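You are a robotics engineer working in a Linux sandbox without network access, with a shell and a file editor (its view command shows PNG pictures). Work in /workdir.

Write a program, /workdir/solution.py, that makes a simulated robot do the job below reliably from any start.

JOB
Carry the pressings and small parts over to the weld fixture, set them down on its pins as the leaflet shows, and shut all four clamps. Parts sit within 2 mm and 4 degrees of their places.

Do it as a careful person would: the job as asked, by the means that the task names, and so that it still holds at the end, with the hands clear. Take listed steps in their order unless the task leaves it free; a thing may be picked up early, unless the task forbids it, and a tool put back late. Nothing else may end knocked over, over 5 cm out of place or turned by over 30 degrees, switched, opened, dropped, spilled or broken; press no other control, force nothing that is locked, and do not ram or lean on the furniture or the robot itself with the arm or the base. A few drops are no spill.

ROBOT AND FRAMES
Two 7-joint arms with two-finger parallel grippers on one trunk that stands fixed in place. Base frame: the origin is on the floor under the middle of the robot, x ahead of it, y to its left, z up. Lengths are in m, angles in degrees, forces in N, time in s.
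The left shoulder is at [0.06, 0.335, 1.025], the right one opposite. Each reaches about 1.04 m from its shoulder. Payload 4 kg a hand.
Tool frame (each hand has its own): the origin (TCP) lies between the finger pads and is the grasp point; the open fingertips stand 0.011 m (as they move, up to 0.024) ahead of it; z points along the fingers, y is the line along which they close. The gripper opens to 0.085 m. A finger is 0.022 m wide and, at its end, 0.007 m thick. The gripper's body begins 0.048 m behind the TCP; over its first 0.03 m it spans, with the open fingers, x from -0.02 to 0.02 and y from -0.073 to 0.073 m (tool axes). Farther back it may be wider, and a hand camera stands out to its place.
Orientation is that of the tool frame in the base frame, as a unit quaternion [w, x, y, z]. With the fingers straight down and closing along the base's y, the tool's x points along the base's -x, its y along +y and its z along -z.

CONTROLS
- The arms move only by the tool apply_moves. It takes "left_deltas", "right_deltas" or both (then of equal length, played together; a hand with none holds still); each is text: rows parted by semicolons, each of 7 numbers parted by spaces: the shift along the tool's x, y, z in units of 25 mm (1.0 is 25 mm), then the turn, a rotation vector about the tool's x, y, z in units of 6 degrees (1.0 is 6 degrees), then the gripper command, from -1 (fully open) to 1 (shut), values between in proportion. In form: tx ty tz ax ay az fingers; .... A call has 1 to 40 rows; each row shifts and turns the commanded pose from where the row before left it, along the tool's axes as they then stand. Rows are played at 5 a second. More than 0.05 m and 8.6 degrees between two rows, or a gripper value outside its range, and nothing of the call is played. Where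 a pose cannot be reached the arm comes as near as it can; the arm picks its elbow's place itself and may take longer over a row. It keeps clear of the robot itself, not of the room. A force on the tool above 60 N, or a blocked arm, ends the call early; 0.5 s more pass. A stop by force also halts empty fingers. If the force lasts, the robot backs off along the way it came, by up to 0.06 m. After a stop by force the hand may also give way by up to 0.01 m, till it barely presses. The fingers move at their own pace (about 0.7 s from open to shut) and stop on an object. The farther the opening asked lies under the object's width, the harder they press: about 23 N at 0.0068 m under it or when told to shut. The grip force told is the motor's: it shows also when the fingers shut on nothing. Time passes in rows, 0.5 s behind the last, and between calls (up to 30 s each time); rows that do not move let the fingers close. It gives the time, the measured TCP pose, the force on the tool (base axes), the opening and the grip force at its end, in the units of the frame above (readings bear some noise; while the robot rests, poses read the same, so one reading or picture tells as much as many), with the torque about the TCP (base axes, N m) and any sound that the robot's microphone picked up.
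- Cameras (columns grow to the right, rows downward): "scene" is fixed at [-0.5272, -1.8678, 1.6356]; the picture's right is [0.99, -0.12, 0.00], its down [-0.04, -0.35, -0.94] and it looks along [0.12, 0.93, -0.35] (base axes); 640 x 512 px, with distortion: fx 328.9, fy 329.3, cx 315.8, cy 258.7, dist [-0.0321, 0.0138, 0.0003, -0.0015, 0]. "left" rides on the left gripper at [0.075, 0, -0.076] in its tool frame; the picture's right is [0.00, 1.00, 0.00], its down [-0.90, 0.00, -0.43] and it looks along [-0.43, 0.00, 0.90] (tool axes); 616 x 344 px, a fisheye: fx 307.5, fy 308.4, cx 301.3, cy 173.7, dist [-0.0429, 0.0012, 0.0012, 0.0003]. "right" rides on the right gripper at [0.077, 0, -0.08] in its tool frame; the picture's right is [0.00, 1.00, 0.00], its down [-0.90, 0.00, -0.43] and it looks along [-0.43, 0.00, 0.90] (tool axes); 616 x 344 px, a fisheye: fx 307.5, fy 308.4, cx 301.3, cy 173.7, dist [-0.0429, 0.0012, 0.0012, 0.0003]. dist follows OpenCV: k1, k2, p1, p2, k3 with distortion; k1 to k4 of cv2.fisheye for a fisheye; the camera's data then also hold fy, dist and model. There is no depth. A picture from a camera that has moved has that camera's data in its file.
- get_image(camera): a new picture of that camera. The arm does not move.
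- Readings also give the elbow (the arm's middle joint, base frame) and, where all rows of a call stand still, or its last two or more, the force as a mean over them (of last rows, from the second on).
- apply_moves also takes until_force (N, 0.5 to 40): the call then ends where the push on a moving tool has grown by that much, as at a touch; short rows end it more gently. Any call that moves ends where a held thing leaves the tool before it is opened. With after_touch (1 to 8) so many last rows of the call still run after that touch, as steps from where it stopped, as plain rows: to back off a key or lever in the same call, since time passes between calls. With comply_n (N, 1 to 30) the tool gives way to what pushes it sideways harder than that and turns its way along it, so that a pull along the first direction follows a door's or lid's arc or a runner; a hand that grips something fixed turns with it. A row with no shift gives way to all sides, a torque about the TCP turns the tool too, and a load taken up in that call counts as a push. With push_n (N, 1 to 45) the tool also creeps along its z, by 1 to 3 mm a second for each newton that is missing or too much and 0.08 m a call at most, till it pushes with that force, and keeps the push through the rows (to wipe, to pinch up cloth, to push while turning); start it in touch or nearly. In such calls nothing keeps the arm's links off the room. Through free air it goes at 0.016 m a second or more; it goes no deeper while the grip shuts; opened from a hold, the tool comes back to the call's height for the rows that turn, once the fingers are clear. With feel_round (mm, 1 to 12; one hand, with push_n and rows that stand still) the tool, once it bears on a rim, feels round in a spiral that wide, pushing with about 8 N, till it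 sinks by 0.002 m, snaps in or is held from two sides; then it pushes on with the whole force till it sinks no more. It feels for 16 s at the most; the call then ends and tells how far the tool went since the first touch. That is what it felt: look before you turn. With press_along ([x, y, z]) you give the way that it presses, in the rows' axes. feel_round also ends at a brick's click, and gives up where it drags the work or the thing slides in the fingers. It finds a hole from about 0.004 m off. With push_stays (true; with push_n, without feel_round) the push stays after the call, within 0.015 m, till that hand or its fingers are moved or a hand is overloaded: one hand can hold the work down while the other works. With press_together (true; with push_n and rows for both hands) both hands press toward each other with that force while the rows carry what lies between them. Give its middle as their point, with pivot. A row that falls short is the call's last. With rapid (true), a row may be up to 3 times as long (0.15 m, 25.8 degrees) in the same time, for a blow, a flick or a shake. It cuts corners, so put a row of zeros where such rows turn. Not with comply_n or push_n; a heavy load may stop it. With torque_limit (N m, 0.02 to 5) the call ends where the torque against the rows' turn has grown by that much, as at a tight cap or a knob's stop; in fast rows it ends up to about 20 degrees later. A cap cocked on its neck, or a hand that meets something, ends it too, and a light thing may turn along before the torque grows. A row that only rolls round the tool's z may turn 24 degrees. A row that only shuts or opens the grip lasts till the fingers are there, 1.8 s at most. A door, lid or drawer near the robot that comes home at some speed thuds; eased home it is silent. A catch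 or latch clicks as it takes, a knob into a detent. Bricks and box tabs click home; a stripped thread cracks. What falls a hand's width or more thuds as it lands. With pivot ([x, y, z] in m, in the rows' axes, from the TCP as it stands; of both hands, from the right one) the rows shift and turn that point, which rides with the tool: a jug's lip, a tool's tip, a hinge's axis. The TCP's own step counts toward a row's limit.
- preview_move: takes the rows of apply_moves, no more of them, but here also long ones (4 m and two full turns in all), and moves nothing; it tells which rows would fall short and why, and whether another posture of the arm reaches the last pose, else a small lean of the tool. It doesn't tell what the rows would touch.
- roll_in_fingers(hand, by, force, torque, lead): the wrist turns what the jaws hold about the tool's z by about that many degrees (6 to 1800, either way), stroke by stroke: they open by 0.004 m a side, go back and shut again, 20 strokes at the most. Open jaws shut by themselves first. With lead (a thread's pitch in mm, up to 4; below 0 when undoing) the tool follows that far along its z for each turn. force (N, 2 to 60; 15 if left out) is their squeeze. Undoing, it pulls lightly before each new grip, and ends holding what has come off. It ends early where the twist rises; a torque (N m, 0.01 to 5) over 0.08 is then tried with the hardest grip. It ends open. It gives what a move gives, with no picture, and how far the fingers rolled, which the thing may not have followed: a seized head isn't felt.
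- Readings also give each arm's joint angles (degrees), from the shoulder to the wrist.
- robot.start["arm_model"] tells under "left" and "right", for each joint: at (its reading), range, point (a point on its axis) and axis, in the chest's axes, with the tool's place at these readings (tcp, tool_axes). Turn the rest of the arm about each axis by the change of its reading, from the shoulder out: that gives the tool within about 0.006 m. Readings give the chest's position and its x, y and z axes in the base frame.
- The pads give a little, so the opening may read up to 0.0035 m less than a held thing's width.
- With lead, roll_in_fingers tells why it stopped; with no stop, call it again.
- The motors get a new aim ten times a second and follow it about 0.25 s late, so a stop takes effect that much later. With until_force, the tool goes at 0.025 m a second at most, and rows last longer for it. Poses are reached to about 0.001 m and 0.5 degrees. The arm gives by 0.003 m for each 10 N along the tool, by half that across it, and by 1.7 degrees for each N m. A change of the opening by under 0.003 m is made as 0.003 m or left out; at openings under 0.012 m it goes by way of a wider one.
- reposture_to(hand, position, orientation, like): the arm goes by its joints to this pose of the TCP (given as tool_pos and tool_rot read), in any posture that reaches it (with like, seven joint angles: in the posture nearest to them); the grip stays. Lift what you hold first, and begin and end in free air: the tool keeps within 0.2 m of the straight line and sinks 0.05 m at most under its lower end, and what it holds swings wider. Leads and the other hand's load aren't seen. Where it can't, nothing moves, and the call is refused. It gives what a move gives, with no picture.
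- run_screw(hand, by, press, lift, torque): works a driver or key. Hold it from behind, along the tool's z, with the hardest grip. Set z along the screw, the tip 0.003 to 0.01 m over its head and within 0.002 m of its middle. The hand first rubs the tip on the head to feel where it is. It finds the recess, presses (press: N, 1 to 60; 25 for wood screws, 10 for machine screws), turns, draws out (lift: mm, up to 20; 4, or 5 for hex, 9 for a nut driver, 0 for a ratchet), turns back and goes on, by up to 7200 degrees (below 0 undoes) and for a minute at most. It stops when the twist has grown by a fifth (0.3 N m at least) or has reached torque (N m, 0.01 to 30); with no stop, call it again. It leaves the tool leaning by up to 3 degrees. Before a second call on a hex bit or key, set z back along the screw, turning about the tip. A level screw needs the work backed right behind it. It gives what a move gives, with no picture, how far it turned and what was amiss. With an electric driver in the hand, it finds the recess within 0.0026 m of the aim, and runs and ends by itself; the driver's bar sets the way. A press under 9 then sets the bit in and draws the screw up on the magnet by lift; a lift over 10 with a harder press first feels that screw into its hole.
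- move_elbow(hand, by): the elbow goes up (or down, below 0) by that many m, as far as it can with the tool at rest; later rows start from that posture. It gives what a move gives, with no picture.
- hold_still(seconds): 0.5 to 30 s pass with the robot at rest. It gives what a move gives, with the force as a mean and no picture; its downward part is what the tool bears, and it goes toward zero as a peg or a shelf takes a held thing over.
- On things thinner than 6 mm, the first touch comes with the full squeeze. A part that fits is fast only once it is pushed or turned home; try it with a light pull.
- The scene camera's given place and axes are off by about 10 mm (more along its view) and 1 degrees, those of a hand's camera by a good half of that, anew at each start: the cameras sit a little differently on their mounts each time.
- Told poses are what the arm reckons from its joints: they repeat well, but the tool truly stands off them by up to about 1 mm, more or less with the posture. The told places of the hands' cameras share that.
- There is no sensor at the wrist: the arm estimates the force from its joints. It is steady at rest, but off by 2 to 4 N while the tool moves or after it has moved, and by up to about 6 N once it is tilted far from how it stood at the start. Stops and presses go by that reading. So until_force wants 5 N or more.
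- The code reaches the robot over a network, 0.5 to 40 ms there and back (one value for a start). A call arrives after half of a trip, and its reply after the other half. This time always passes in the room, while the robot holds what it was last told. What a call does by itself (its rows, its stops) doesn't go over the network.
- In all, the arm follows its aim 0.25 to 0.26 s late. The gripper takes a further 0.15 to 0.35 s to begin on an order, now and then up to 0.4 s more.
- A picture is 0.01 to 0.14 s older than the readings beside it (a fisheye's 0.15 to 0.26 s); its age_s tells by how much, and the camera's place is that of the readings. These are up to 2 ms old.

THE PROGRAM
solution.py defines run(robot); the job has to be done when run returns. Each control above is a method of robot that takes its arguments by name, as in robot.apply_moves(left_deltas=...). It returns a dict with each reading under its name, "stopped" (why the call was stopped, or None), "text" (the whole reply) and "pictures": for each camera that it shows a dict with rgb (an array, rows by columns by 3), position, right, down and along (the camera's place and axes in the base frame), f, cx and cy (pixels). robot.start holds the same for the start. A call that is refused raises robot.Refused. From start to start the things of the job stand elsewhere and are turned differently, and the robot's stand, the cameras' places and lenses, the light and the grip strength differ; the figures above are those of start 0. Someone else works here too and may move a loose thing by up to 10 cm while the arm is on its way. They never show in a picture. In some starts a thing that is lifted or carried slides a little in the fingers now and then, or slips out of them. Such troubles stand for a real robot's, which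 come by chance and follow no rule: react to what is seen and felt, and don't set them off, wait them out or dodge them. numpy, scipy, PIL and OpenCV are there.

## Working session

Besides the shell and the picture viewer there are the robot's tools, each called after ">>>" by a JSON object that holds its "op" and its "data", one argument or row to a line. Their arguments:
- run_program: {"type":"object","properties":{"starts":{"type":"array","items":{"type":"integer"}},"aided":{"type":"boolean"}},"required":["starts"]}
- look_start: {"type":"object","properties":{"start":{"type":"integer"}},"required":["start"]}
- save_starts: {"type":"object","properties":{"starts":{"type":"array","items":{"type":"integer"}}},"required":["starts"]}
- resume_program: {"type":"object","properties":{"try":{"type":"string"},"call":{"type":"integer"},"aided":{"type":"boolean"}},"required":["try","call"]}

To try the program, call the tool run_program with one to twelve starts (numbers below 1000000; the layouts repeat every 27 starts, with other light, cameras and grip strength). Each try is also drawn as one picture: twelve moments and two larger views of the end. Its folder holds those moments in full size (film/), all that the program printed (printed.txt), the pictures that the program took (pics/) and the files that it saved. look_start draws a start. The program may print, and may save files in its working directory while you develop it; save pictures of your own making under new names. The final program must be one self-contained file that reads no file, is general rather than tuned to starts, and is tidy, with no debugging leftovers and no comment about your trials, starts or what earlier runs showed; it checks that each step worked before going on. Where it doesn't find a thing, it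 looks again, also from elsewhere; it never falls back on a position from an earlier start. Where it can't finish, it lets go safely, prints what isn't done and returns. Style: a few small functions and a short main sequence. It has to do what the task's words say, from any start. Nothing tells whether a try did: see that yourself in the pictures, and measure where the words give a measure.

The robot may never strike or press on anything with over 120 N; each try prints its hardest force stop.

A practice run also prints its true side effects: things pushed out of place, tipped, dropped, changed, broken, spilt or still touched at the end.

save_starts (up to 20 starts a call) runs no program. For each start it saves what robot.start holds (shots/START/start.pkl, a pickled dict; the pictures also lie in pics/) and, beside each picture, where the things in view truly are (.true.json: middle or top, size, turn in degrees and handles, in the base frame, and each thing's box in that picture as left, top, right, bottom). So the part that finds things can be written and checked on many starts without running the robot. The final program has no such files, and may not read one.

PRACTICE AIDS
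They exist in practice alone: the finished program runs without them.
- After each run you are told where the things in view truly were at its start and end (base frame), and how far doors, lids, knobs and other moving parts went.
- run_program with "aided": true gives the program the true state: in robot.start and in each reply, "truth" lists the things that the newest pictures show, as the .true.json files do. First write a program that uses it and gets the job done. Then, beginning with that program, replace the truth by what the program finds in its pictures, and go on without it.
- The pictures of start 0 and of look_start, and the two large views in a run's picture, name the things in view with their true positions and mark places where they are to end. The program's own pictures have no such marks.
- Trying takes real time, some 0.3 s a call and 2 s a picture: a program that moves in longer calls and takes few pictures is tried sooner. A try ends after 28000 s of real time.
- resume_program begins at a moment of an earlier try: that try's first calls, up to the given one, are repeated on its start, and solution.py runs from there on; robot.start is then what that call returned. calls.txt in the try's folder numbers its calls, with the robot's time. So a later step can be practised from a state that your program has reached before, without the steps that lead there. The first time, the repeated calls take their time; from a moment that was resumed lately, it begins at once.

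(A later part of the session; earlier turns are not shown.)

```bash
cd /workdir; cat src/50_plans.py src/60_bench.py
```

```text
# ---------------------------------------------------------------- planning

TRAVEL = BENCH + 170
NONE = np.inf, None
Plan = namedtuple('Plan', 'arm hold start approach lift goal lower retreat')


def best_of(trial, options):
    """The cheapest of the options (cost, *arguments), as (cost, result); trial gives their further cost and result."""
    best = NONE
    for cost, *arguments in sorted(options, key=lambda option: option[0]):
        if cost > best[0] - .5:
            break
        more, result = trial(*arguments)
        best = (cost + more, result) if cost + more < best[0] else best
    return best


class Room:
    """What stands in a hand's way: things as (shape, pose), the bench, and the leaflet, which leans back from its foot."""

    def __init__(self, things, fixture, foot):
        self.tree = cKDTree(np.vstack([put(pose, shape.skin) for shape, pose in things]), balanced_tree=False)
        self.local, self.slope = inv(fixture), inv(fixture @ shift(x=foot) @ turn(y=-54))

    def brink(self, point):
        """A cost for a load near the bench's edge."""
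        return max(0, BENCH_EDGE + 70 - put(self.local, point)[0]) / 6

    def gap(self, balls, poses):
        centres = np.array([put(pose, balls[:, :3]) for pose in poses])
        gaps = np.minimum(centres[..., 2] - BENCH, put(self.slope, centres)[..., 2])
        for group in (balls[:, 3] < 12, balls[:, 3] >= 12):
            near = self.tree.query(centres[:, group], distance_upper_bound=balls[group, 3].max(initial=0) + 7)[0]
            gaps[:, group] = np.minimum(gaps[:, group], near)
        return (gaps - balls[:, 3]).min()

    def risk(self, balls, poses):
        gap = self.gap(balls, poses)
        return max(0, 6 - gap) ** 2 / 3 if gap > -1 else np.inf

    def brush(self, points, poses):
        """A cost for a load's points that come nearer to something than they were at first."""
        gaps = self.tree.query(np.array([put(pose, points) for pose in poses]), distance_upper_bound=6)[0].min(1)
        return max(0, min(gaps[0], 5) - gaps.min()) ** 2 * 1.5

    def is_free(self, shape, pose):
        return np.isinf(self.tree.query(put(pose, shape.points), distance_upper_bound=28)[0]).all()


def rolled(arm, tool, pivot, limit, margin=8.):
    """The tool's pose, rolled about a point as little as the arm's reach needs, or None."""
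    axis = np.cross(tool[:3, 1], (0, 0, 1))
    for angle in sorted(np.arange(-int(limit), int(limit) + 1), key=abs):
        pose = shift(*pivot) @ turn(*axis * angle) @ shift(*-pivot) @ tool
        if arm.reaches(pose, margin):
            return pose
    return None


def rise(arm, tool, pivot, offset, roll):
    """The way from a tool pose by an offset, up to a pause (over the pins, if on them) and on to the travel height."""
    height, high = pivot[2] + offset[2], pivot[2] > BENCH + 35
    pause = max(height + 15, BENCH + PIN_TIP + 11) if high else height + 45
    moves = [shift(*offset) @ shift(z=z - height) for z in (height, pause, TRAVEL)]
    limits = roll, 1.3 * (roll if high else 10), 25
    way = [rolled(arm, move @ tool, put(move, pivot), limit) for move, limit in zip(moves, limits)]
    return None if any(pose is None for pose in way) else [tool] + way


def way_out(room, arm, tool, pivot, opening, offsets, roll, load=None):
    """The best way up from a tool pose for a hand, and for a load given as points in the tool frame."""
    def trial(offset):
        way = rise(arm, tool, pivot, offset, roll)
        if way is None:
            return NONE
        path = path_through(way, 8)
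        risk = room.risk(hand_balls(opening), path)
        if load is not None and risk < np.inf:
            risk += room.brush(load, [tool] + path_through(way, 4))
        return risk, way
    risk = room.risk(hand_balls(opening), [tool])
    more, way = best_of(trial, offsets) if risk < np.inf else NONE
    return max(risk, more), way


def finger_offsets(tool):
    """(cost, offset) of the ways by which open fingers leave a part: up, back along the fingers, or low and back."""
    back = np.cross(tool[:3, 1], (0, 0, 1))
    return [(0, np.zeros(3)), (1, -55 * tool[:3, 2]), (3, 45 * back + (0, 0, 12))]


def load_offsets(room, tool):
    """A load may also be drawn aside first: out from under something, or in from the bench's edge."""
    aside = [(3 + far / 30, put(turn(z=a), (far, 0, 8))) for far in (25, 50, 90) for a in range(0, 360, 45)]
    return [(cost + room.brink(tool[:3, 3] + offset), offset) for cost, offset in finger_offsets(tool) + aside]


def alike(pose, period):
    return [pose @ turn(z=angle) for angle in range(0, 360, period)]


def stations(arm, places, hold, roll, drops):
    """(cost, part pose, tool pose) for each of the places (cost, part pose) that an arm reaches with a hold."""
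    for cost, pose in places:
        level = pose @ hold.pose
        if arm.strain(level) < np.inf and level[2, 2] < -.3:
            for drop in drops:
                tool = rolled(arm, shift(z=drop) @ level, pose[:3, 3] + (0, 0, drop), roll)
                if tool is not None:
                    yield cost + arm.strain(tool) + np.linalg.norm(between(tool, level)[3:]) + drop / 2, pose, tool


def prospects(arms, part, holds, goals, places):
    """For each place, about what it would cost to bring a part from there to one of the goals."""
    def least(arm, hold, poses):
        return min((station[0] for station in stations(arm, poses, hold, part.kind.roll, [0])), default=np.inf)

    endings = sorted(((hold.cost + least(arm, hold, goals), arm, hold) for arm in arms for hold in holds), key=lambda e: e[0])
    return [best_of(lambda arm, hold: (least(arm, hold, [(0, pose) for pose in alike(place, part.lie.period)]), None), endings)[0]
            for place in places]


def plan_move(room, arms, part, holds, goals):
    """The best way to bring a part to one of the goals (cost, pose) in one of the holds, as (cost, Plan)."""
    shape, roll = part.lie.shape, part.kind.roll

    def trial(arm, hold):
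        def pick(pose, tool):
            cost, approach = way_out(room, arm, tool, pose[:3, 3], hold.wide, finger_offsets(tool), roll)
            if approach is None:
                return NONE
            load = put(inv(tool) @ pose, shape.points[::2])
            more, lift = way_out(room, arm, tool, pose[:3, 3], hold.width, load_offsets(room, tool), roll, load)
            return max(cost, more), (pose, approach, lift)

        def place(pose, tool):
            cost, lower = way_out(room, arm, tool, shape.foot(pose), hold.width, finger_offsets(tool)[:1], roll)
            if lower is None:
                return NONE
            more, retreat = way_out(room, arm, tool, shape.foot(pose), hold.wide, finger_offsets(tool), roll)
            return max(cost, more), (pose, lower, retreat)

        cost, picked = best_of(pick, stations(arm, [(0, pose) for pose in alike(part.pose, part.lie.period)], hold, roll, [0]))
        more, placed = best_of(place, stations(arm, goals, hold, roll, (0, 3, 6, 9))) if picked else NONE
        return (cost + more, Plan(arm, hold, *picked, *placed)) if placed else NONE

    return best_of(trial, [(hold.cost + arm.parked + part.doubt(arm, hold), arm, hold) for arm in arms for hold in holds])


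def plan_drag(room, arms, part):
    """The best (arm, approach, step) to put shut fingertips on a part and drag it a step toward the open."""
    points = put(part.pose, part.lie.shape.skin[::5])
    middle = points.mean(0)
    top = shift(*middle[:2], points[np.argsort(np.linalg.norm(points - middle, axis=1))[:len(points) // 2], 2].max())
    body = np.insert(points[points[:, 2] > points[:, 2].min() + 7], 3, 2, axis=1)
    steps = [put(turn(z=a), (35, 0, 0)) for a in range(0, 360, 30)]
    steps = [(room.risk(body, [shift(*step * s) for s in (.4, .7, 1)]) + room.brink(middle + step)
              + 30 - np.linalg.norm(put(room.local, middle + step)) / 10, step) for step in steps]

    def trial(arm, tool):
        cost, approach = way_out(room, arm, tool, top[:3, 3], 0, finger_offsets(tool), 0)
        more, step = NONE if approach is None else best_of(
            lambda step: (room.risk(hand_balls(0), [shift(*step * s) @ tool for s in (.25, .5, .75, 1)]), step), steps)
        return cost + more, (arm, approach, step)

    tools = [(tilt / 10, top @ turn(z=bearing) @ on_tips(tilt, 0)) for tilt in (10, 25, 40, 55) for bearing in range(0, 360, 30)]
    return best_of(trial, [(cost + arm.strain(tool), arm, tool) for arm in arms for cost, tool in tools if arm.reaches(tool, 45)])[1]


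def plan_clamp(room, arms, hinge, angles):
    """The best (arm, approach, swing, retreat) to take a lever by its handle's sides and swing it between two angles."""
    def trial(arm, facing, tilts):
        swing = [shift(*put(hinge @ turn(y=-a), (0, 0, 68)))
                 @ lean(heading(hinge[:3, 0]) + 90 - 90 * facing, facing * np.interp(a, (-1, LEVER_OPEN), tilts))
                 @ shift(z=12 - fingertip(17)) for a in np.linspace(*angles, 13)]
        strain = max(arm.strain(pose) if arm.reaches(pose, 8) else np.inf for pose in swing)
        if strain == np.inf:
            return NONE
        (cost, approach), (more, retreat) = (
            way_out(room, arm, pose, put(pose, (0, 0, 25)) - (0, 0, 10), 36, finger_offsets(pose), 0) for pose in (swing[0], swing[-1]))
        return strain + max(cost, more, room.risk(hand_balls(17), swing)), (arm, approach, swing, retreat)

    return best_of(trial, [((60 - low + high) / 10 + arm.parked, arm, facing, (high, low)) for arm in arms
                           for facing in SIDES for low in range(-10, 61, 10) for high in range(max(low - 60, -50), low + 1, 10)
                           if min(facing * low, facing * high) >= -10])[1]


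# ---------------------------------------------------------------- what stands on the bench

SPOTS = [(-130, 430), (50, 450), (60, 230), (-130, 220), (-130, 0), (-130, -220), (60, -230), (50, -450), (-130, -430)]
FAINT, FOUND, SURE = .36, .44, .56
Sighting = namedtuple('Sighting', 'merit pose lie')


class Unfinished(Exception):
    pass


class Part:
    def __init__(self, kind):
        self.kind, self.lie, self.pose, self.seat, self.last_seen = kind, kind.lies[0], None, None, None
        self.tried, self.misses = [], []

    def is_upright(self):
        return self.lie is self.kind.lies[0]

    def lose(self):
        self.pose, self.last_seen = None, self.pose[:3, 3]

    def doubt(self, arm, hold):
        """A cost for a hold like one that has not brought this part to its seat."""
        return sum(5 / (1 + strides(hold.pose, plan.hold.pose, 10) / 2) for plan in self.tried if plan.arm is arm)

    def miss(self):
        """Notes that the part could not be taken where and as it seemed to lie."""
        self.misses.append((self.pose, self.lie))

    def misses_near(self, pose):
        return [lie for place, lie in self.misses if np.linalg.norm((place - pose)[:3, 3]) < 20]

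    def sighting(self, merit, pose):
        """Where lies look alike, upright is the likeliest. A place and a lie that have led to nothing count for less."""
        doubt = sum(.05 + .05 * (lie is self.lie) for lie in self.misses_near(pose))
        return Sighting(merit + .02 * self.is_upright() - doubt, pose, self.lie)


def ranked(sightings, least):
    return sorted((seen for seen in sightings if seen.merit > least), key=lambda seen: -seen.merit)


def levelled(pose):
    """A pose that lies about level on the bench or on a rack, made exactly so."""
    for z in (BENCH, BENCH + RACK_TOP):
        if tilt_of(pose) < 2 and abs(pose[2, 3] - z) < 4:
            return shift(*pose[:2, 3], z) @ turn(z=heading(pose[:3, 0]))
    return pose


def paint_search(views, frame, half, yaws):
    return Ground(views, warm_patches, frame, half, 3, 270).search(paint_template, yaws, 1, 0)[0]


class Bench:
    """The fixture, its levers and the parts as last seen, and the arms that work on them."""

    def __init__(self, robot):
        readings = dict(robot.start)
        self.all_arms = [Arm(robot, name, readings) for name in ('left', 'right')]
        self.arms, self.fixture = self.all_arms, None
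        self.parts = [Part(kind) for kind in KINDS for _ in kind.seats]
        self.levers = dict.fromkeys(CLAMPS, LEVER_OPEN)

    def things(self, *without):
        """(shape, pose) of all that is known, but for some parts, levers or shapes."""
        things = [(FIXTURE, FIXTURE, self.fixture), (RACKS, RACKS, self.fixture)]
        things += [(clamp, LEVER, self.fixture @ lever_pose(clamp, angle)) for clamp, angle in self.levers.items()]
        things += [(part, part.lie.shape, part.pose) for part in self.parts if part.pose is not None]
        return [(shape, pose) for key, shape, pose in things if key not in without]

    def room(self, without):
        """The leaflet leans back from a line behind the plate, or behind the part that is to be taken."""
        foot = 110.
        if without in self.parts:
            foot = max(foot, put(inv(self.fixture) @ without.pose, without.lie.shape.corners)[:, 0].max() + 10)
        return Room(self.things(without), self.fixture, foot)

    def use(self, arm):
        """Parks all arms but one, or all for None."""
        for other in self.all_arms:
            if not other.parked and (other is not arm or arm.is_wound_up()):
                other.park()
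        if arm is not None and arm.parked:
            arm.unpark()

    def spots(self):
        return [put(self.fixture, (x, y, 10)) for x, y in SPOTS]

    def nearest_arm(self, point):
        return min(self.arms, key=lambda arm: np.linalg.norm(point - arm.shoulder))

    def look_at(self, point, distance=290, arm=None, **how):
        """A list of one view of a point, or of none if it is out of reach."""
        arm = arm or self.nearest_arm(point)
        pose = arm.viewpoint(point, distance, **how)
        if pose is None:
            return []
        self.use(arm)
        arm.asked = 85.
        arm.sweep(pose)
        return [arm.look()]

    def calibrate(self, arm, first):
        """Solves the fixture's pose together with the mount of an arm's camera. Gives the views."""
        views = []
        for swings in ((0, -40, 40), (-20, 20), (-55, 55)):
            for swing in swings:
                views += self.look_at(put(self.fixture, (0, 0, 40)), 280, arm, swing=swing, roll=.9 * swing, best_tilt=35)
            arm.mount[:] = 0
            pose = paint_search(views, self.fixture, (60, 60), np.arange(-8, 8.1, 1))[1]
            for seen, reaches in ((views, (14, 12, 10, 8, 6, 5, 4, 3)), (views + [first], (6, 4, 3, 2, 2))):
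                pose, agreed = fit(FIXTURE, pose, seen, (8, 8, 0, 0, 0, 2), self.things(FIXTURE), reaches,
                                   mount_slack=(6, 6, 10, .7, .7, .7))
            if agreed > .45:
                for _ in range(2):
                    fit(OPEN_PADS, shift(), [view.of_hand() for view in views], (0,) * 6, mount_slack=(20, 20, 30, 0, 0, 0))
                    pose = fit(FIXTURE, pose, views, (8, 8, 2, 0, 0, 2), self.things(FIXTURE), mount_slack=(0, 0, 0, .7, .7, .7))[0]
                self.fixture = pose
                return views
        raise Unfinished('the fixture was not found')

    def explore(self):
        """Finds the fixture, calibrates the hand cameras on it and looks for the parts."""
        first = {arm: arm.look() for arm in self.arms}
        self.fixture = paint_search(list(first.values()), shift(550, 0, BENCH), (450, 850), np.arange(-90, 91, 2.5))[1]
        self.use(None)
        self.arms = [arm for arm in self.arms if any(self.nearest_arm(spot) is arm for spot in self.spots())]
        views = []
        for arm in self.arms[::-1]:
            views += self.calibrate(arm, first[arm])
            views += [view for spot in self.spots()[::-arm.side] if self.nearest_arm(spot) is arm for view in self.look_at(spot)]
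        ground = self.ground(views)
        for part in self.parts:
            part.pose = next((seen.pose for seen in ranked(self.match(ground, part, part.lie), FOUND)), None)

    def refit(self, part, pose, views, slack):
        """A part's pose and agreement from the views that show it best."""
        shape, covers = part.lie.shape, self.things(part)
        points = put(pose, shape.skin[::len(shape.skin) // 150])
        shown = [view.shows(points, covers) for view in views]
        worth = np.array([len(k) ** 2 / np.linalg.norm(view.pose[:3, 3] - pose[:3, 3]) ** 3 * (len(k) > len(points) / 5)
                          for view, k in zip(views, shown)])
        if not worth.any():
            return pose, np.nan
        first = worth.argmax()
        best = [k for k in np.argsort(-worth) if views[k].mount is views[first].mount and worth[k] > worth[first] / 4][:3]
        pose, agreed = fit(shape, pose, [views[k] for k in best], slack, covers)
        if len(best) > 1:
            each = [fit(shape, pose, [views[k]], (1, 1, 0, 0, 0, 0), covers, (3, 2)) for k in best]
            each = [agreed - .15 * max(0, np.linalg.norm(own - pose) - 1.2) for own, agreed in each]
            agreed = np.average(np.nan_to_num(each), weights=worth[best])
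        warm = warmth(views[first].sample(views[first].project(points[shown[first]])[None])).mean()
        return pose, agreed - .3 * (part.kind.warm and warm < .12)

    def under(self, points):
        """Which points lie in or under something known, the levers aside."""
        above = points[0] + (0, 0, 5000)
        return np.any([shape.hides(put(inv(at), points), put(inv(at), above)) for shape, at in self.things(*CLAMPS)], 0)

    def could_lie(self, shape, pose):
        """Whether there is room for a shape at a pose and, if it is level, something to bear it."""
        points, skin = put(pose, shape.points), put(pose, shape.skin[::7])
        crowded = self.under(points).mean() > .3 or any(
            np.linalg.norm(put(other.pose, other.lie.shape.points).mean(0) - points.mean(0)) < 14
            for other in self.parts if other.pose is not None and other.seat is None)
        return not crowded and (pose[2, 3] < BENCH + 5 or tilt_of(pose) > 5 or (self.under(skin - (0, 0, 4)) > self.under(skin)).any())

    def ground(self, views, near=None):
        """The edges in the views that nothing known accounts for, all over the bench or near a point."""
        views = [view.without(self.things()) for view in views]
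        if near is None:
            return Ground(views, edge_directions, self.fixture @ shift(x=-20), (220, 580), 2, 170)
        return Ground(views, edge_directions, shift(*near[:2], BENCH), (30, 30), 2, 170)

    def match(self, ground, part, lie):
        """The Sightings of a part in a lie."""
        sightings, best, part.lie, size = [], FAINT, lie, np.ptp(lie.shape.corners, axis=0).max()
        for rest in part.kind.rests:
            slack = (5, 5, 8, 5, 5, 5) if part.kind.rests is ON_RACK else (5, 5, 1. * rest[2, 3].any(), 0, 0, 5)
            yaws = np.arange(0, lie.period, min(15, 600 / size))
            for score, guess in ground.search(edge_template(lie.shape, rest), yaws, 3 if size > 100 else 14, 15):
                if score > best - .2 and self.could_lie(lie.shape, guess @ rest):
                    for mistaken in (0, 90)[:1 + (40 < size < 60)]:
                        pose, agreed = self.refit(part, guess @ rest @ turn(z=mistaken), ground.views, slack)
                        sightings.append(part.sighting((score + agreed) / 2, levelled(pose)))
                        best = max(best, sightings[-1].merit)
            if best > SURE:
                break
        return sightings

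    def search(self, ground, part):
        """The Sightings of a part in any lie, the best first."""
        return ranked((seen for lie in part.kind.lies for seen in self.match(ground, part, lie)), FAINT)

    def inspect(self, part, place):
        """The Sightings of a part near a place, from close by."""
        views = [view for swing in (-45, 0, 45) for view in self.look_at(place, swing=swing, best_tilt=45)]
        return self.search(self.ground(views, place), part)

    def seek(self, part, least=FAINT):
        """Looks for a part where it was last, then all over the bench, then from other sides. True if it is found."""
        rounds = [(max(least, enough), [(spot, swing) for spot in self.spots()]) for enough, swing in ((FOUND, 0), (FOUND, 45), (0, -45))]
        if part.last_seen is not None:
            rounds.insert(0, (SURE, [(np.r_[part.last_seen[:2], BENCH + 10], swing) for swing in (-40, 40)]))
        views, inspected, found = [], [], []
        for count, (enough, looks) in enumerate(rounds, 1):
            views += [view for spot, swing in looks for view in self.look_at(spot, swing=swing, best_tilt=25 + abs(swing) // 4)]
            for place in (seen.pose[:3, 3] for seen in self.search(self.ground(views), part)):
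                if len(inspected) < 2 * count and not ranked(found, SURE) and all(np.linalg.norm(place - p) > 25 for p in inspected):
                    inspected.append(place)
                    found += self.inspect(part, place)
            if ranked(found, enough):
                _, part.pose, part.lie = ranked(found, enough)[0]
                return True
        return False

    def seat_under(self, part):
        """The number of the seat on which a loose part happens to sit as it should, or None."""
        for seat, place in enumerate(part.kind.seats):
            miss = between(self.fixture @ place, part.pose)
            askew = abs(wrap(miss[5], part.lie.period)) * (part.lie.period > 15)
            if part.is_upright() and np.linalg.norm(miss[:3]) < 4 and askew < 3:
                return seat
        return None

    def fixture_in(self, view):
        """The fixture's pose as one view has it, which is where that hand has to go."""
        pose, agreed = fit(FIXTURE, self.fixture, [view], (2, 2, .3, .1, .1, .3), self.things(FIXTURE), (5, 3, 2, 2))
        return pose if agreed > .3 else self.fixture

    def see_lever(self, clamp, view):
        """Measures a lever's angle as the one at which its handle covers most red and least else. False if it isn't seen."""
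        hinge, angles = self.fixture_in(view) @ CLAMPS[clamp], np.arange(0, LEVER_OPEN + 1, 2.5)
        red = redness(view.smooth)
        covered = [red[view.inside(put(hinge @ turn(y=-angle), LEVER.solids[0].points)) & view.clear > 0] for angle in angles]
        best = np.argmax([(pixels - .4).sum() for pixels in covered])
        seen = len(covered[best]) > 100 and covered[best].mean() > .6
        if seen:
            self.levers[clamp] = angles[best] if angles[best] < LEVER_OPEN - 15 else LEVER_OPEN
        return seen
```

```bash
cd /workdir; cat -n src/70_job.py; cat dev/dbg.py
```

```text
     1	
     2	
     3	# ---------------------------------------------------------------- the job
     4	
     5	ATTEMPTS = 12
     6	LAY_BYS = [(x, s * y) for x, y in ((-165, 0), (-165, 30), (-160, 230), (-160, 290), (-90, 260), (-160, 370), (-160, 450),
     7	                                   (-110, 510), (0, 520), (0, 300)) for s in SIDES]
     8	
     9	
    10	def lay_bys(bench, room, part, landing):
    11	    """The free places on the bench for a part that is set down in the pose landing, turned any way."""
    12	    shape, period = part.lie.shape, part.lie.period if part.is_upright() else 360
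    13	    places = [bench.fixture @ shift(x, y) @ turn(z=yaw) @ landing for x, y in LAY_BYS for yaw in range(0, period, 45)]
    14	    return [place for place in places if room.is_free(shape, place)
    15	            and put(inv(bench.fixture) @ place, shape.corners)[:, 0].min() > BENCH_EDGE + 20]
    16	
    17	
    18	def choose_plan(bench, part, seat):
    19	    """A plan to a seat and that seat, or a plan to a lay-by and None: to right the part, or to take it anew there."""
    20	    room, lie, arms = bench.room(part), part.lie, bench.arms
    21	    if part.is_upright():
    22	        holds, goals = lie.holds, alike(bench.fixture @ part.kind.seats[seat], lie.period)
    23	    else:
    24	        holds, goals, seat = lie.turns, lay_bys(bench, room, part, lie.righted), None
    25	    goals = [(0, goal) for goal in goals]
    26	    cost, plan = plan_move(room, arms, part, holds, goals)
    27	    if cost > 18:
    28	        places = [place for place in lay_bys(bench, room, part, shift()) if np.linalg.norm(place - part.pose) > 60]
    29	        detour, other = plan_move(room, arms, part, lie.holds, list(zip(prospects(arms, part, holds, goals, places), places)))
    30	        if detour + 10 < cost:
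    31	            return other, None
    32	    return plan, seat
    33	
    34	
    35	def measure(bench, part, view):
    36	    """The pose in which a loose part best fits a view, near to where it was, and its agreement."""
    37	    slack = np.r_[4, 4, [.2 * (tilt_of(part.pose) > 1)] * 3, 5 * (part.lie.period > 15)]
    38	    best = bench.refit(part, part.pose, [view], slack)
    39	    for offset in ((4, 0), (-4, 0), (0, 4), (0, -4)) if best[1] < .6 else ():
    40	        other = bench.refit(part, shift(*offset) @ part.pose, [view], slack)
    41	        best = other if other[1] > best[1] + .08 else best
    42	    return best
    43	
    44	
    45	def close_in(bench, part, plan):
    46	    """Comes down over a part and measures it. Gives the plan set to it, or None if the part isn't where it was."""
    47	    arm, part.pose = plan.arm, plan.start
    48	    bench.use(arm)
    49	    arm.asked = 85.
    50	    for k, move in ((3, arm.sweep), (2, arm.go)):
    51	        pose, agreed = measure(bench, part, arm.look()) if move(plan.approach[k]) else (None, 0)
    52	        if agreed < .22:
    53	            arm.climb(plan.approach)
    54	            return None
    55	        fix, part.pose, arm.asked = pose @ inv(part.pose), pose, plan.hold.wide
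    56	        plan = plan._replace(start=pose, approach=[fix @ p for p in plan.approach], lift=[fix @ p for p in plan.lift])
    57	    return plan
    58	
    59	
    60	def take(plan):
    61	    """Closes the hand on a part. True if the fingers stop at its width."""
    62	    arm = plan.arm
    63	    if arm.feel(*plan.approach[2::-1]):
    64	        arm.grip(0)
    65	    return arm.holds(plan.hold.width)
    66	
    67	
    68	def set_down(plan, down, up):
    69	    """Lowers what the hand may hold along one way, till it touches, lets go and leaves along another."""
    70	    arm = plan.arm
    71	    arm.grip(arm.asked)
    72	    if arm.is_loaded():
    73	        arm.feel(*(pose for pose in down[::-1] if pose[2, 3] < arm.tool[2, 3] - 1))
    74	    arm.grip(plan.hold.wide)
    75	    arm.climb(up)
    76	
    77	
    78	def see_in_hand(part, plan, view):
    79	    """A carried part's pose in the tool frame. It can have slid and tipped only between the pads."""
    80	    hold = inv(plan.start) @ plan.lift[0]
    81	    grasp = view.tool @ inv(hold) @ shift(*put(hold, (0, 0, 15))) @ turn(z=heading(hold[:3, 1]) - 90)
    82	    best, enough = view.tool @ inv(hold), .3
    83	    slack = .5, .4, .7, .5 * (plan.hold.width < 3), .5, 0
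    84	    for sag, pitch, droop in ((0, 0, 0), (5, 0, 0), (0, 8, 0), (0, -8, 0), (0, 16, 0), (0, -16, 0), (10, 0, 0), (0, 0, 6), (0, 0, -6)):
    85	        guess = grasp @ shift(z=-sag) @ turn(droop, pitch) @ inv(grasp) @ view.tool @ inv(hold)
    86	        pose, agreed = fit(part.lie.shape, guess, [view], slack, reaches=(9, 6, 4, 3, 2), about=grasp)
    87	        if agreed > enough:
    88	            best, enough = pose, agreed + .12
    89	        enough = max(enough, .4)
    90	        if enough > .62:
    91	            break
    92	    return inv(view.tool) @ best
    93	
    94	
    95	def lower(bench, part, plan):
    96	    """Lines a held part up over its pins and lowers it. Gives its seat as that hand's camera has it, or None."""
    97	    arm, fix, held = plan.arm, shift(), inv(plan.lift[0]) @ plan.start
    98	
    99	    def tool_at(k, aside=0.):
   100	        pose = shift(*aside * np.cross(arm.tool[:3, 1], (0, 0, 1))) @ fix @ plan.lower[k] @ inv(plan.hold.pose)
   101	        tool = rolled(arm, pose @ inv(held), pose[:3, 3], part.kind.roll + 3, 0)
   102	        return pose @ inv(held) if tool is None else tool
   103	
   104	    for aside in (0, 0, 2.5, -2.5):
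   105	        for k, move in ((3, arm.sweep), (2, arm.go), (2, arm.go)):
   106	            if not (move(tool_at(k)) and arm.is_loaded()):
   107	                return None
   108	            view = arm.look()
   109	            held, fix = see_in_hand(part, plan, view), bench.fixture_in(view) @ inv(bench.fixture)
   110	            part.pose = arm.tool @ held
   111	            if k == 2 and np.linalg.norm(between(arm.tool, tool_at(2)) / (1, 1, 1, .7, .7, .7)) < 2:
   112	                break
   113	        arm.feel(tool_at(2, aside), tool_at(0, aside))
   114	        if arm.tool[2, 3] < tool_at(0)[2, 3] + 15 or not arm.feel(tool_at(2, aside), force=25) and not arm.is_loaded():
   115	            return fix @ plan.goal
   116	    return None
   117	
   118	
   119	def let_go(bench, part, plan, goal):
   120	    """Opens the hand, draws it up and tells whether the part is seen to sit at its goal."""
   121	    arm = plan.arm
   122	    arm.grip(plan.hold.wide)
   123	    arm.go(*(shift(*(arm.tool - plan.retreat[0])[:3, 3]) @ pose for pose in plan.retreat[1:3]))
   124	    views = [arm.look()]
   125	    arm.climb(plan.retreat)
   126	    for clamp in CLAMPS:
   127	        bench.see_lever(clamp, views[0])
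   128	    for swing in (35, -35, None):
   129	        pose, agreed = bench.refit(part, goal, views, (.3, .3, .6, .3, .3, .5))
   130	        miss = between(goal, pose)
   131	        if agreed > .25 and np.hypot(*miss[:2]) < 2.5 and abs(miss[2]) < 4 and np.hypot(*miss[3:5]) < 5:
   132	            return True
   133	        views = bench.look_at(goal[:3, 3], 220, arm, swing=swing, best_tilt=50) if swing else []
   134	    return False
   135	
   136	
   137	def fetch(bench, part, plan):
   138	    """Gets a part into the hand, at the travel height. Gives the plan set to where it lay, or None."""
   139	    plan = close_in(bench, part, plan)
   140	    if plan is None or not take(plan):
   141	        part.miss()
   142	    elif plan.arm.feel(*plan.lift[1:3], force=20) and plan.arm.go(plan.lift[3]) and plan.arm.is_loaded():
   143	        return plan
   144	    return plan and set_down(plan, plan.lift, plan.approach)
   145	
   146	
   147	def put_back(part, plan):
   148	    """Draws the hand up, and takes what it still holds back to where it lay."""
   149	    arm = plan.arm
   150	    arm.climb(plan.lower[3:] if arm.is_loaded() else [shift(z=max(0, plan.lower[3][2, 3] - arm.tool[2, 3])) @ arm.tool])
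   151	    if arm.is_loaded() and arm.sweep(plan.lift[3]):
   152	        part.pose = plan.start
   153	    else:
   154	        part.pose = arm.tool
   155	    if arm.is_loaded():
   156	        set_down(plan, plan.lift, plan.approach)
   157	
   158	
   159	def carry(bench, part, plan, seated):
   160	    """One try at a plan, which ends with the hand empty and clear. True if the part sits on its pins then."""
   161	    part.tried.append(plan)
   162	    plan = fetch(bench, part, plan)
   163	    goal = lower(bench, part, plan) if plan and seated else None
   164	    if goal is not None:
   165	        felt, part.pose = plan.arm.is_loaded(), plan.goal
   166	        if not let_go(bench, part, plan, goal):
   167	            part.lose()
   168	            if not felt or bench.seek(part, SURE):
   169	                return False
   170	        part.pose, part.lie = plan.goal, part.kind.lies[0]
   171	        return True
   172	    if plan and not seated and plan.arm.sweep(plan.lower[3]) and plan.arm.is_loaded():
   173	        set_down(plan, plan.lower, plan.retreat)
   174	        part.pose = plan.goal
   175	        part.tried.clear()
   176	    elif plan:
   177	        put_back(part, plan)
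   178	    part.lose()
   179	    return False
   180	
   181	
   182	def drag(bench, part):
   183	    """Draws a part that can't be taken where it lies a little way toward the open, under the shut fingertips."""
   184	    plan = plan_drag(bench.room(part), bench.arms, part)
   185	    part.miss()
   186	    part.lose()
   187	    if plan is not None:
   188	        arm, approach, step = plan
   189	        bench.use(arm)
   190	        arm.asked = 0.
   191	        if arm.sweep(approach[3]) and arm.go(approach[2]):
   192	            if not arm.feel(approach[1], approach[0], shift(z=-10) @ approach[0], force=6):
   193	                arm.feel(shift(z=-1.5) @ arm.tool, shift(*step - (0, 0, 1.5)) @ arm.tool, force=25)
   194	            arm.go(shift(z=6) @ arm.tool, shift(z=6) @ approach[0], *approach[1:], step=10, until_force=20)
   195	
   196	
   197	def advance(bench, part, seat):
   198	    """One step with a loose part: to a seat if it can go there, else to where or how it will be easier to take."""
   199	    plan, seat = choose_plan(bench, part, seat)
   200	    if plan is None or len(part.misses_near(part.pose)) % 3 == 2:
   201	        drag(bench, part)
   202	    elif carry(bench, part, plan, seat is not None):
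   203	        part.seat = seat
   204	
   205	
   206	def assemble(bench, kind):
   207	    """Sets the parts of a kind down on their seats, with all clamps open."""
   208	    parts = [part for part in bench.parts if part.kind is kind]
   209	    for _ in range(ATTEMPTS * len(parts)):
   210	        for part in (part for part in parts if part.seat is None):
   211	            if part.pose is None and not bench.seek(part):
   212	                raise Unfinished(f'a {kind.name} was not found')
   213	            part.seat = bench.seat_under(part)
   214	        free = set(range(len(parts))) - {part.seat for part in parts}
   215	        if not free:
   216	            return
   217	        for clamp in (clamp for clamp, angle in bench.levers.items() if angle < LEVER_OPEN):
   218	            set_clamp(bench, clamp, LEVER_OPEN)
   219	        loose = [part for part in parts if part.seat is None]
   220	        advance(bench, max(loose, key=lambda part: put(inv(bench.fixture), part.pose[:3, 3])[1]), min(free))
   221	    raise Unfinished(f'a {kind.name} could not be set down')
   222	
   223	
   224	def swing_lever(bench, clamp, arm, approach, swing, retreat):
   225	    """Takes a clamp's lever by its handle and swings it, unless it is seen to stand elsewhere than was planned."""
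   226	    angle = bench.levers[clamp]
   227	    bench.use(arm)
   228	    arm.asked = 85.
   229	    view = arm.look() if arm.sweep(approach[3]) else None
   230	    if view is None or bench.see_lever(clamp, view) and abs(bench.levers[clamp] - angle) > 10:
   231	        return
   232	    fix, arm.asked = bench.fixture_in(view) @ inv(bench.fixture), 36.
   233	    if arm.go(fix @ approach[2]) and arm.feel(fix @ approach[1], fix @ approach[0]):
   234	        arm.grip(0)
   235	        arm.feel(*(fix @ pose for pose in swing[1:]), force=35)
   236	    arm.grip(36.)
   237	    at_end = np.linalg.norm(arm.tool - swing[-1]) < 15
   238	    arm.climb([fix @ pose for pose in retreat] if at_end else [shift(z=TRAVEL + 30 - arm.tool[2, 3]) @ arm.tool])
   239	    arm.grip(85.)
   240	
   241	
   242	def set_clamp(bench, clamp, angle):
   243	    """Swings a clamp's lever until it is seen to stand at an angle."""
   244	    for _ in range(4):
   245	        hinge = bench.fixture @ CLAMPS[clamp]
   246	        plan = plan_clamp(bench.room(clamp), bench.arms, hinge, (bench.levers[clamp], angle - 1))
   247	        if plan is None:
   248	            break
   249	        swing_lever(bench, clamp, *plan)
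   250	        from_aside = (view for swing in (40, -40) for view in bench.look_at(put(hinge, (0, 0, 40)), arm=plan[0], swing=swing))
   251	        if any(bench.see_lever(clamp, view) for view in chain([plan[0].look()], from_aside)) and abs(bench.levers[clamp] - angle) < 10:
   252	            return
   253	    raise Unfinished(f'the {clamp} lever could not be moved')
   254	
   255	
   256	def run(robot):
   257	    bench = Bench(robot)
   258	    try:
   259	        bench.explore()
   260	        for kind in KINDS:
   261	            assemble(bench, kind)
   262	        for clamp in CLAMPS:
   263	            set_clamp(bench, clamp, LEVER_SHUT)
   264	    except (Unfinished, robot.Refused) as reason:
   265	        left = [part.kind.name for part in bench.parts if part.seat is None]
   266	        left += [f'{clamp} clamp' for clamp, angle in bench.levers.items() if angle >= LEVER_SHUT + 10]
   267	        print(f'Stopped ({reason}). Not done: {", ".join(left)}.')
   268	    bench.use(None)


# ---- development tracing (not part of the final program)
import pickle as _pickle, time as _time, sys as _sys
np.set_printoptions(precision=2, suppress=True, linewidth=200, legacy='1.25')
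_T0 = _time.time(); _SHOTS = []; _CLOCK = [0]; _B = []; _LOG = open('trace.txt', 'w')
def _say(*a): print('[%5.1f %4d]' % (_CLOCK[0], _time.time() - _T0), *a, file=_LOG, flush=True)
def _who(n=2):
    f = _sys._getframe(n); out = []
    while f and len(out) < 2:
        if not f.f_code.co_name.startswith(('_', '<')) and f.f_code.co_name not in ('go', 'feel', 'play'): out.append(f.f_code.co_name)
        f = f.f_back
    return '<'.join(out)
def _loc(p):
    if not _B or _B[0].fixture is None: return p[:3, 3].round(1)
    q = inv(_B[0].fixture) @ p; return '%s yaw %.1f tilt %.1f' % (q[:3, 3].round(1), heading(q[:3, 0]), tilt_of(q))
_init = Bench.__init__
def _binit(self, robot): _init(self, robot); _B[:] = [self]
Bench.__init__ = _binit
_NOW = [None]; _K = {'black cross member': 'cross member', 'black floor pressing': 'floor pressing', 'coppered weld nut': 'weld nut', 'gold crush tube': 'crush tube', 'silver reinforcement channel': 'channel', 'silver seat bracket': 'seat bracket'}
def _true(t):
    if not t or _NOW[0] is None: return ''
    t = t['things'] if isinstance(t, dict) else t
    return 'TRUE ' + '; '.join('%s yaw %s tilt %s' % (put(inv(_B[0].fixture), np.array(x['centre']) * 1000).round(1), x.get('yaw'), x.get('tilt')) for x in t if _K.get(x['name']) == _NOW[0])
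def _look(self):
    self.readings.update(self.robot.hold_still(seconds=.5))
    self.aim = self.tool; _r = self.robot.get_image(camera=self.name)
    pic = dict(_r['pictures'][self.name]); pic['truth'] = _r.get('truth'); v = View(pic, self.mount, self.tool, self.opening)
    pic['cam'] = self.name; pic['tag'] = _who(); pic['mount'] = self.mount.copy()
    pic['read'] = {k: x for k, x in self.readings.items() if k not in ('pictures', 'text', 'truth', 'arm_model')}
    if _B: pic['state'] = dict(fixture=_B[0].fixture, levers=dict(_B[0].levers), parts=[(p.kind.name, p.pose, p.seat) for p in _B[0].parts])
    pic['rgb'] = cv2.imencode('.png', pic['rgb'])[1]
    v.number = len(_SHOTS); _SHOTS.append(0)
    with open('shots.pkl', 'ab') as f: _pickle.dump(pic, f)
    _say('look #%d' % v.number, self.name, pic['tag'], _true(pic['truth'])); return v
Arm.look = _look
_play = Arm.play
def _dplay(self, poses, **o):
    ok = _play(self, poses, **o); _CLOCK[0] = self.readings['clock']
    _say('  move', _who(), len(poses), o or '', '' if ok else 'FAIL %s' % (str(self.readings['stopped'])[:90] if self.readings['stopped'] else 'REACH'), 'err', between(poses[-1], self.tool).round(1), 'F', self.read('contact_force'), 'w %.1f' % self.opening, 'at', put(inv(_B[0].fixture), self.tool[:3, 3]).round() if _B[0].fixture is not None else '', 'q', self.read('joint angles').round().astype(int),
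         'SOUND ' + str(self.readings.get('sound')) if self.readings.get('sound') else '')
    return ok
Arm.play = _dplay
_rep = Arm.reposture
def _drep(self, pose):
    ok = _rep(self, pose); _CLOCK[0] = self.readings['clock']; _say('  reposture', self.name, _who(), ok, self.read('joint angles').round().astype(int)); return ok
Arm.reposture = _drep
_fit = fit; _FITS = open('fits.pkl', 'wb')
_NAMES = {id(globals()[n]): n for n in ('OPEN_PADS', 'FIXTURE', 'LEVER', 'FLOOR', 'CHANNEL', 'TUBE', 'CROSS', 'BRACKET', 'NUT')}
for _k in KINDS:
    for _n, _l in enumerate(_k.lies[1:]): _NAMES[id(_l.shape)] = _NAMES[id(_k.lies[0].shape)] + str(_n + 1); globals()[_NAMES[id(_l.shape)]] = _l.shape
def fit(shape, pose, views, *a, **k):
    out, q = _fit(shape, pose, views, *a, **k); who = _who()
    if 'match' not in who:
        _say('    fit', _NAMES[id(shape)], who, 'q %.2f' % q, 'moved', between(pose, out).round(1), _loc(out), views[0].mount if 'mount_slack' in k else '')
        _pickle.dump((_NAMES[id(shape)], who, [v.number for v in views], pose, out, q), _FITS); _FITS.flush()
    return out, q
_match = Bench.match
def _dmatch(self, ground, part, lie, but):
    seen = _match(self, ground, part, lie, but); _NOW[0] = part.kind.name if 'explore' not in _who() else None
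    if seen.pose is not None or 'explore' in _who():
        _say('  match', _who(), _NAMES[id(lie.shape)], '%.2f' % seen.merit, None if seen.pose is None else _loc(seen.pose))
        if seen.pose is not None: _pickle.dump((_NAMES[id(lie.shape)], 'match', [ground.views[-1].number], seen.pose, seen.pose, seen.merit), _FITS); _FITS.flush()
    return seen
Bench.match = _dmatch
_seek = Bench.seek
def _dseek(self, part, *a):
    _NOW[0] = part.kind.name; _say('SEEK', part.kind.name); ok = _seek(self, part, *a)
    _say('SOUGHT', part.kind.name, ok, *((_NAMES[id(part.lie.shape)], _loc(part.pose)) if ok else ())); return ok
Bench.seek = _dseek
_lever = Bench.see_lever
def _dlever(self, clamp, view):
    ok = _lever(self, clamp, view); _say('  lever', clamp, ok, '%.1f' % self.levers[clamp]); return ok
Bench.see_lever = _dlever
_hand = see_in_hand
def see_in_hand(part, plan, view):
    held = _hand(part, plan, view); _say('  in hand', _loc(view.tool @ held), 'slid', between(inv(plan.lift[0]) @ plan.start, held).round(1))
    _pickle.dump((_NAMES[id(part.lie.shape)], 'held', [view.number], view.tool @ inv(plan.lift[0]) @ plan.start, view.tool @ held, 2), _FITS); _FITS.flush(); return held
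_plan = plan_move
def plan_move(room, arms, part, holds, goals):
    c, p = _plan(room, arms, part, holds, goals); _NOW[0] = part.kind.name
    _say('PLAN', _NAMES[id(part.lie.shape)], _loc(part.pose), 'cost %.1f' % c, *(() if p is None else (p.arm.name, 'w', p.hold.width, 'tilt %.0f' % (180 - tilt_of(p.hold.pose)), 'twist %.0f %.0f' % (p.arm.twist(p.lift[0]), p.arm.twist(p.lower[0])),
         'to', _loc(p.lower[0] @ inv(p.hold.pose)), 'out', (p.approach[1] - p.approach[0])[:3, 3].round(), (p.lift[1] - p.lift[0])[:3, 3].round())))
    return c, p
_print = print
def print(*a, **k):
    if 'file' not in k: _print('>>>', *a, file=_LOG, flush=True)
    _print(*a, **k)
```

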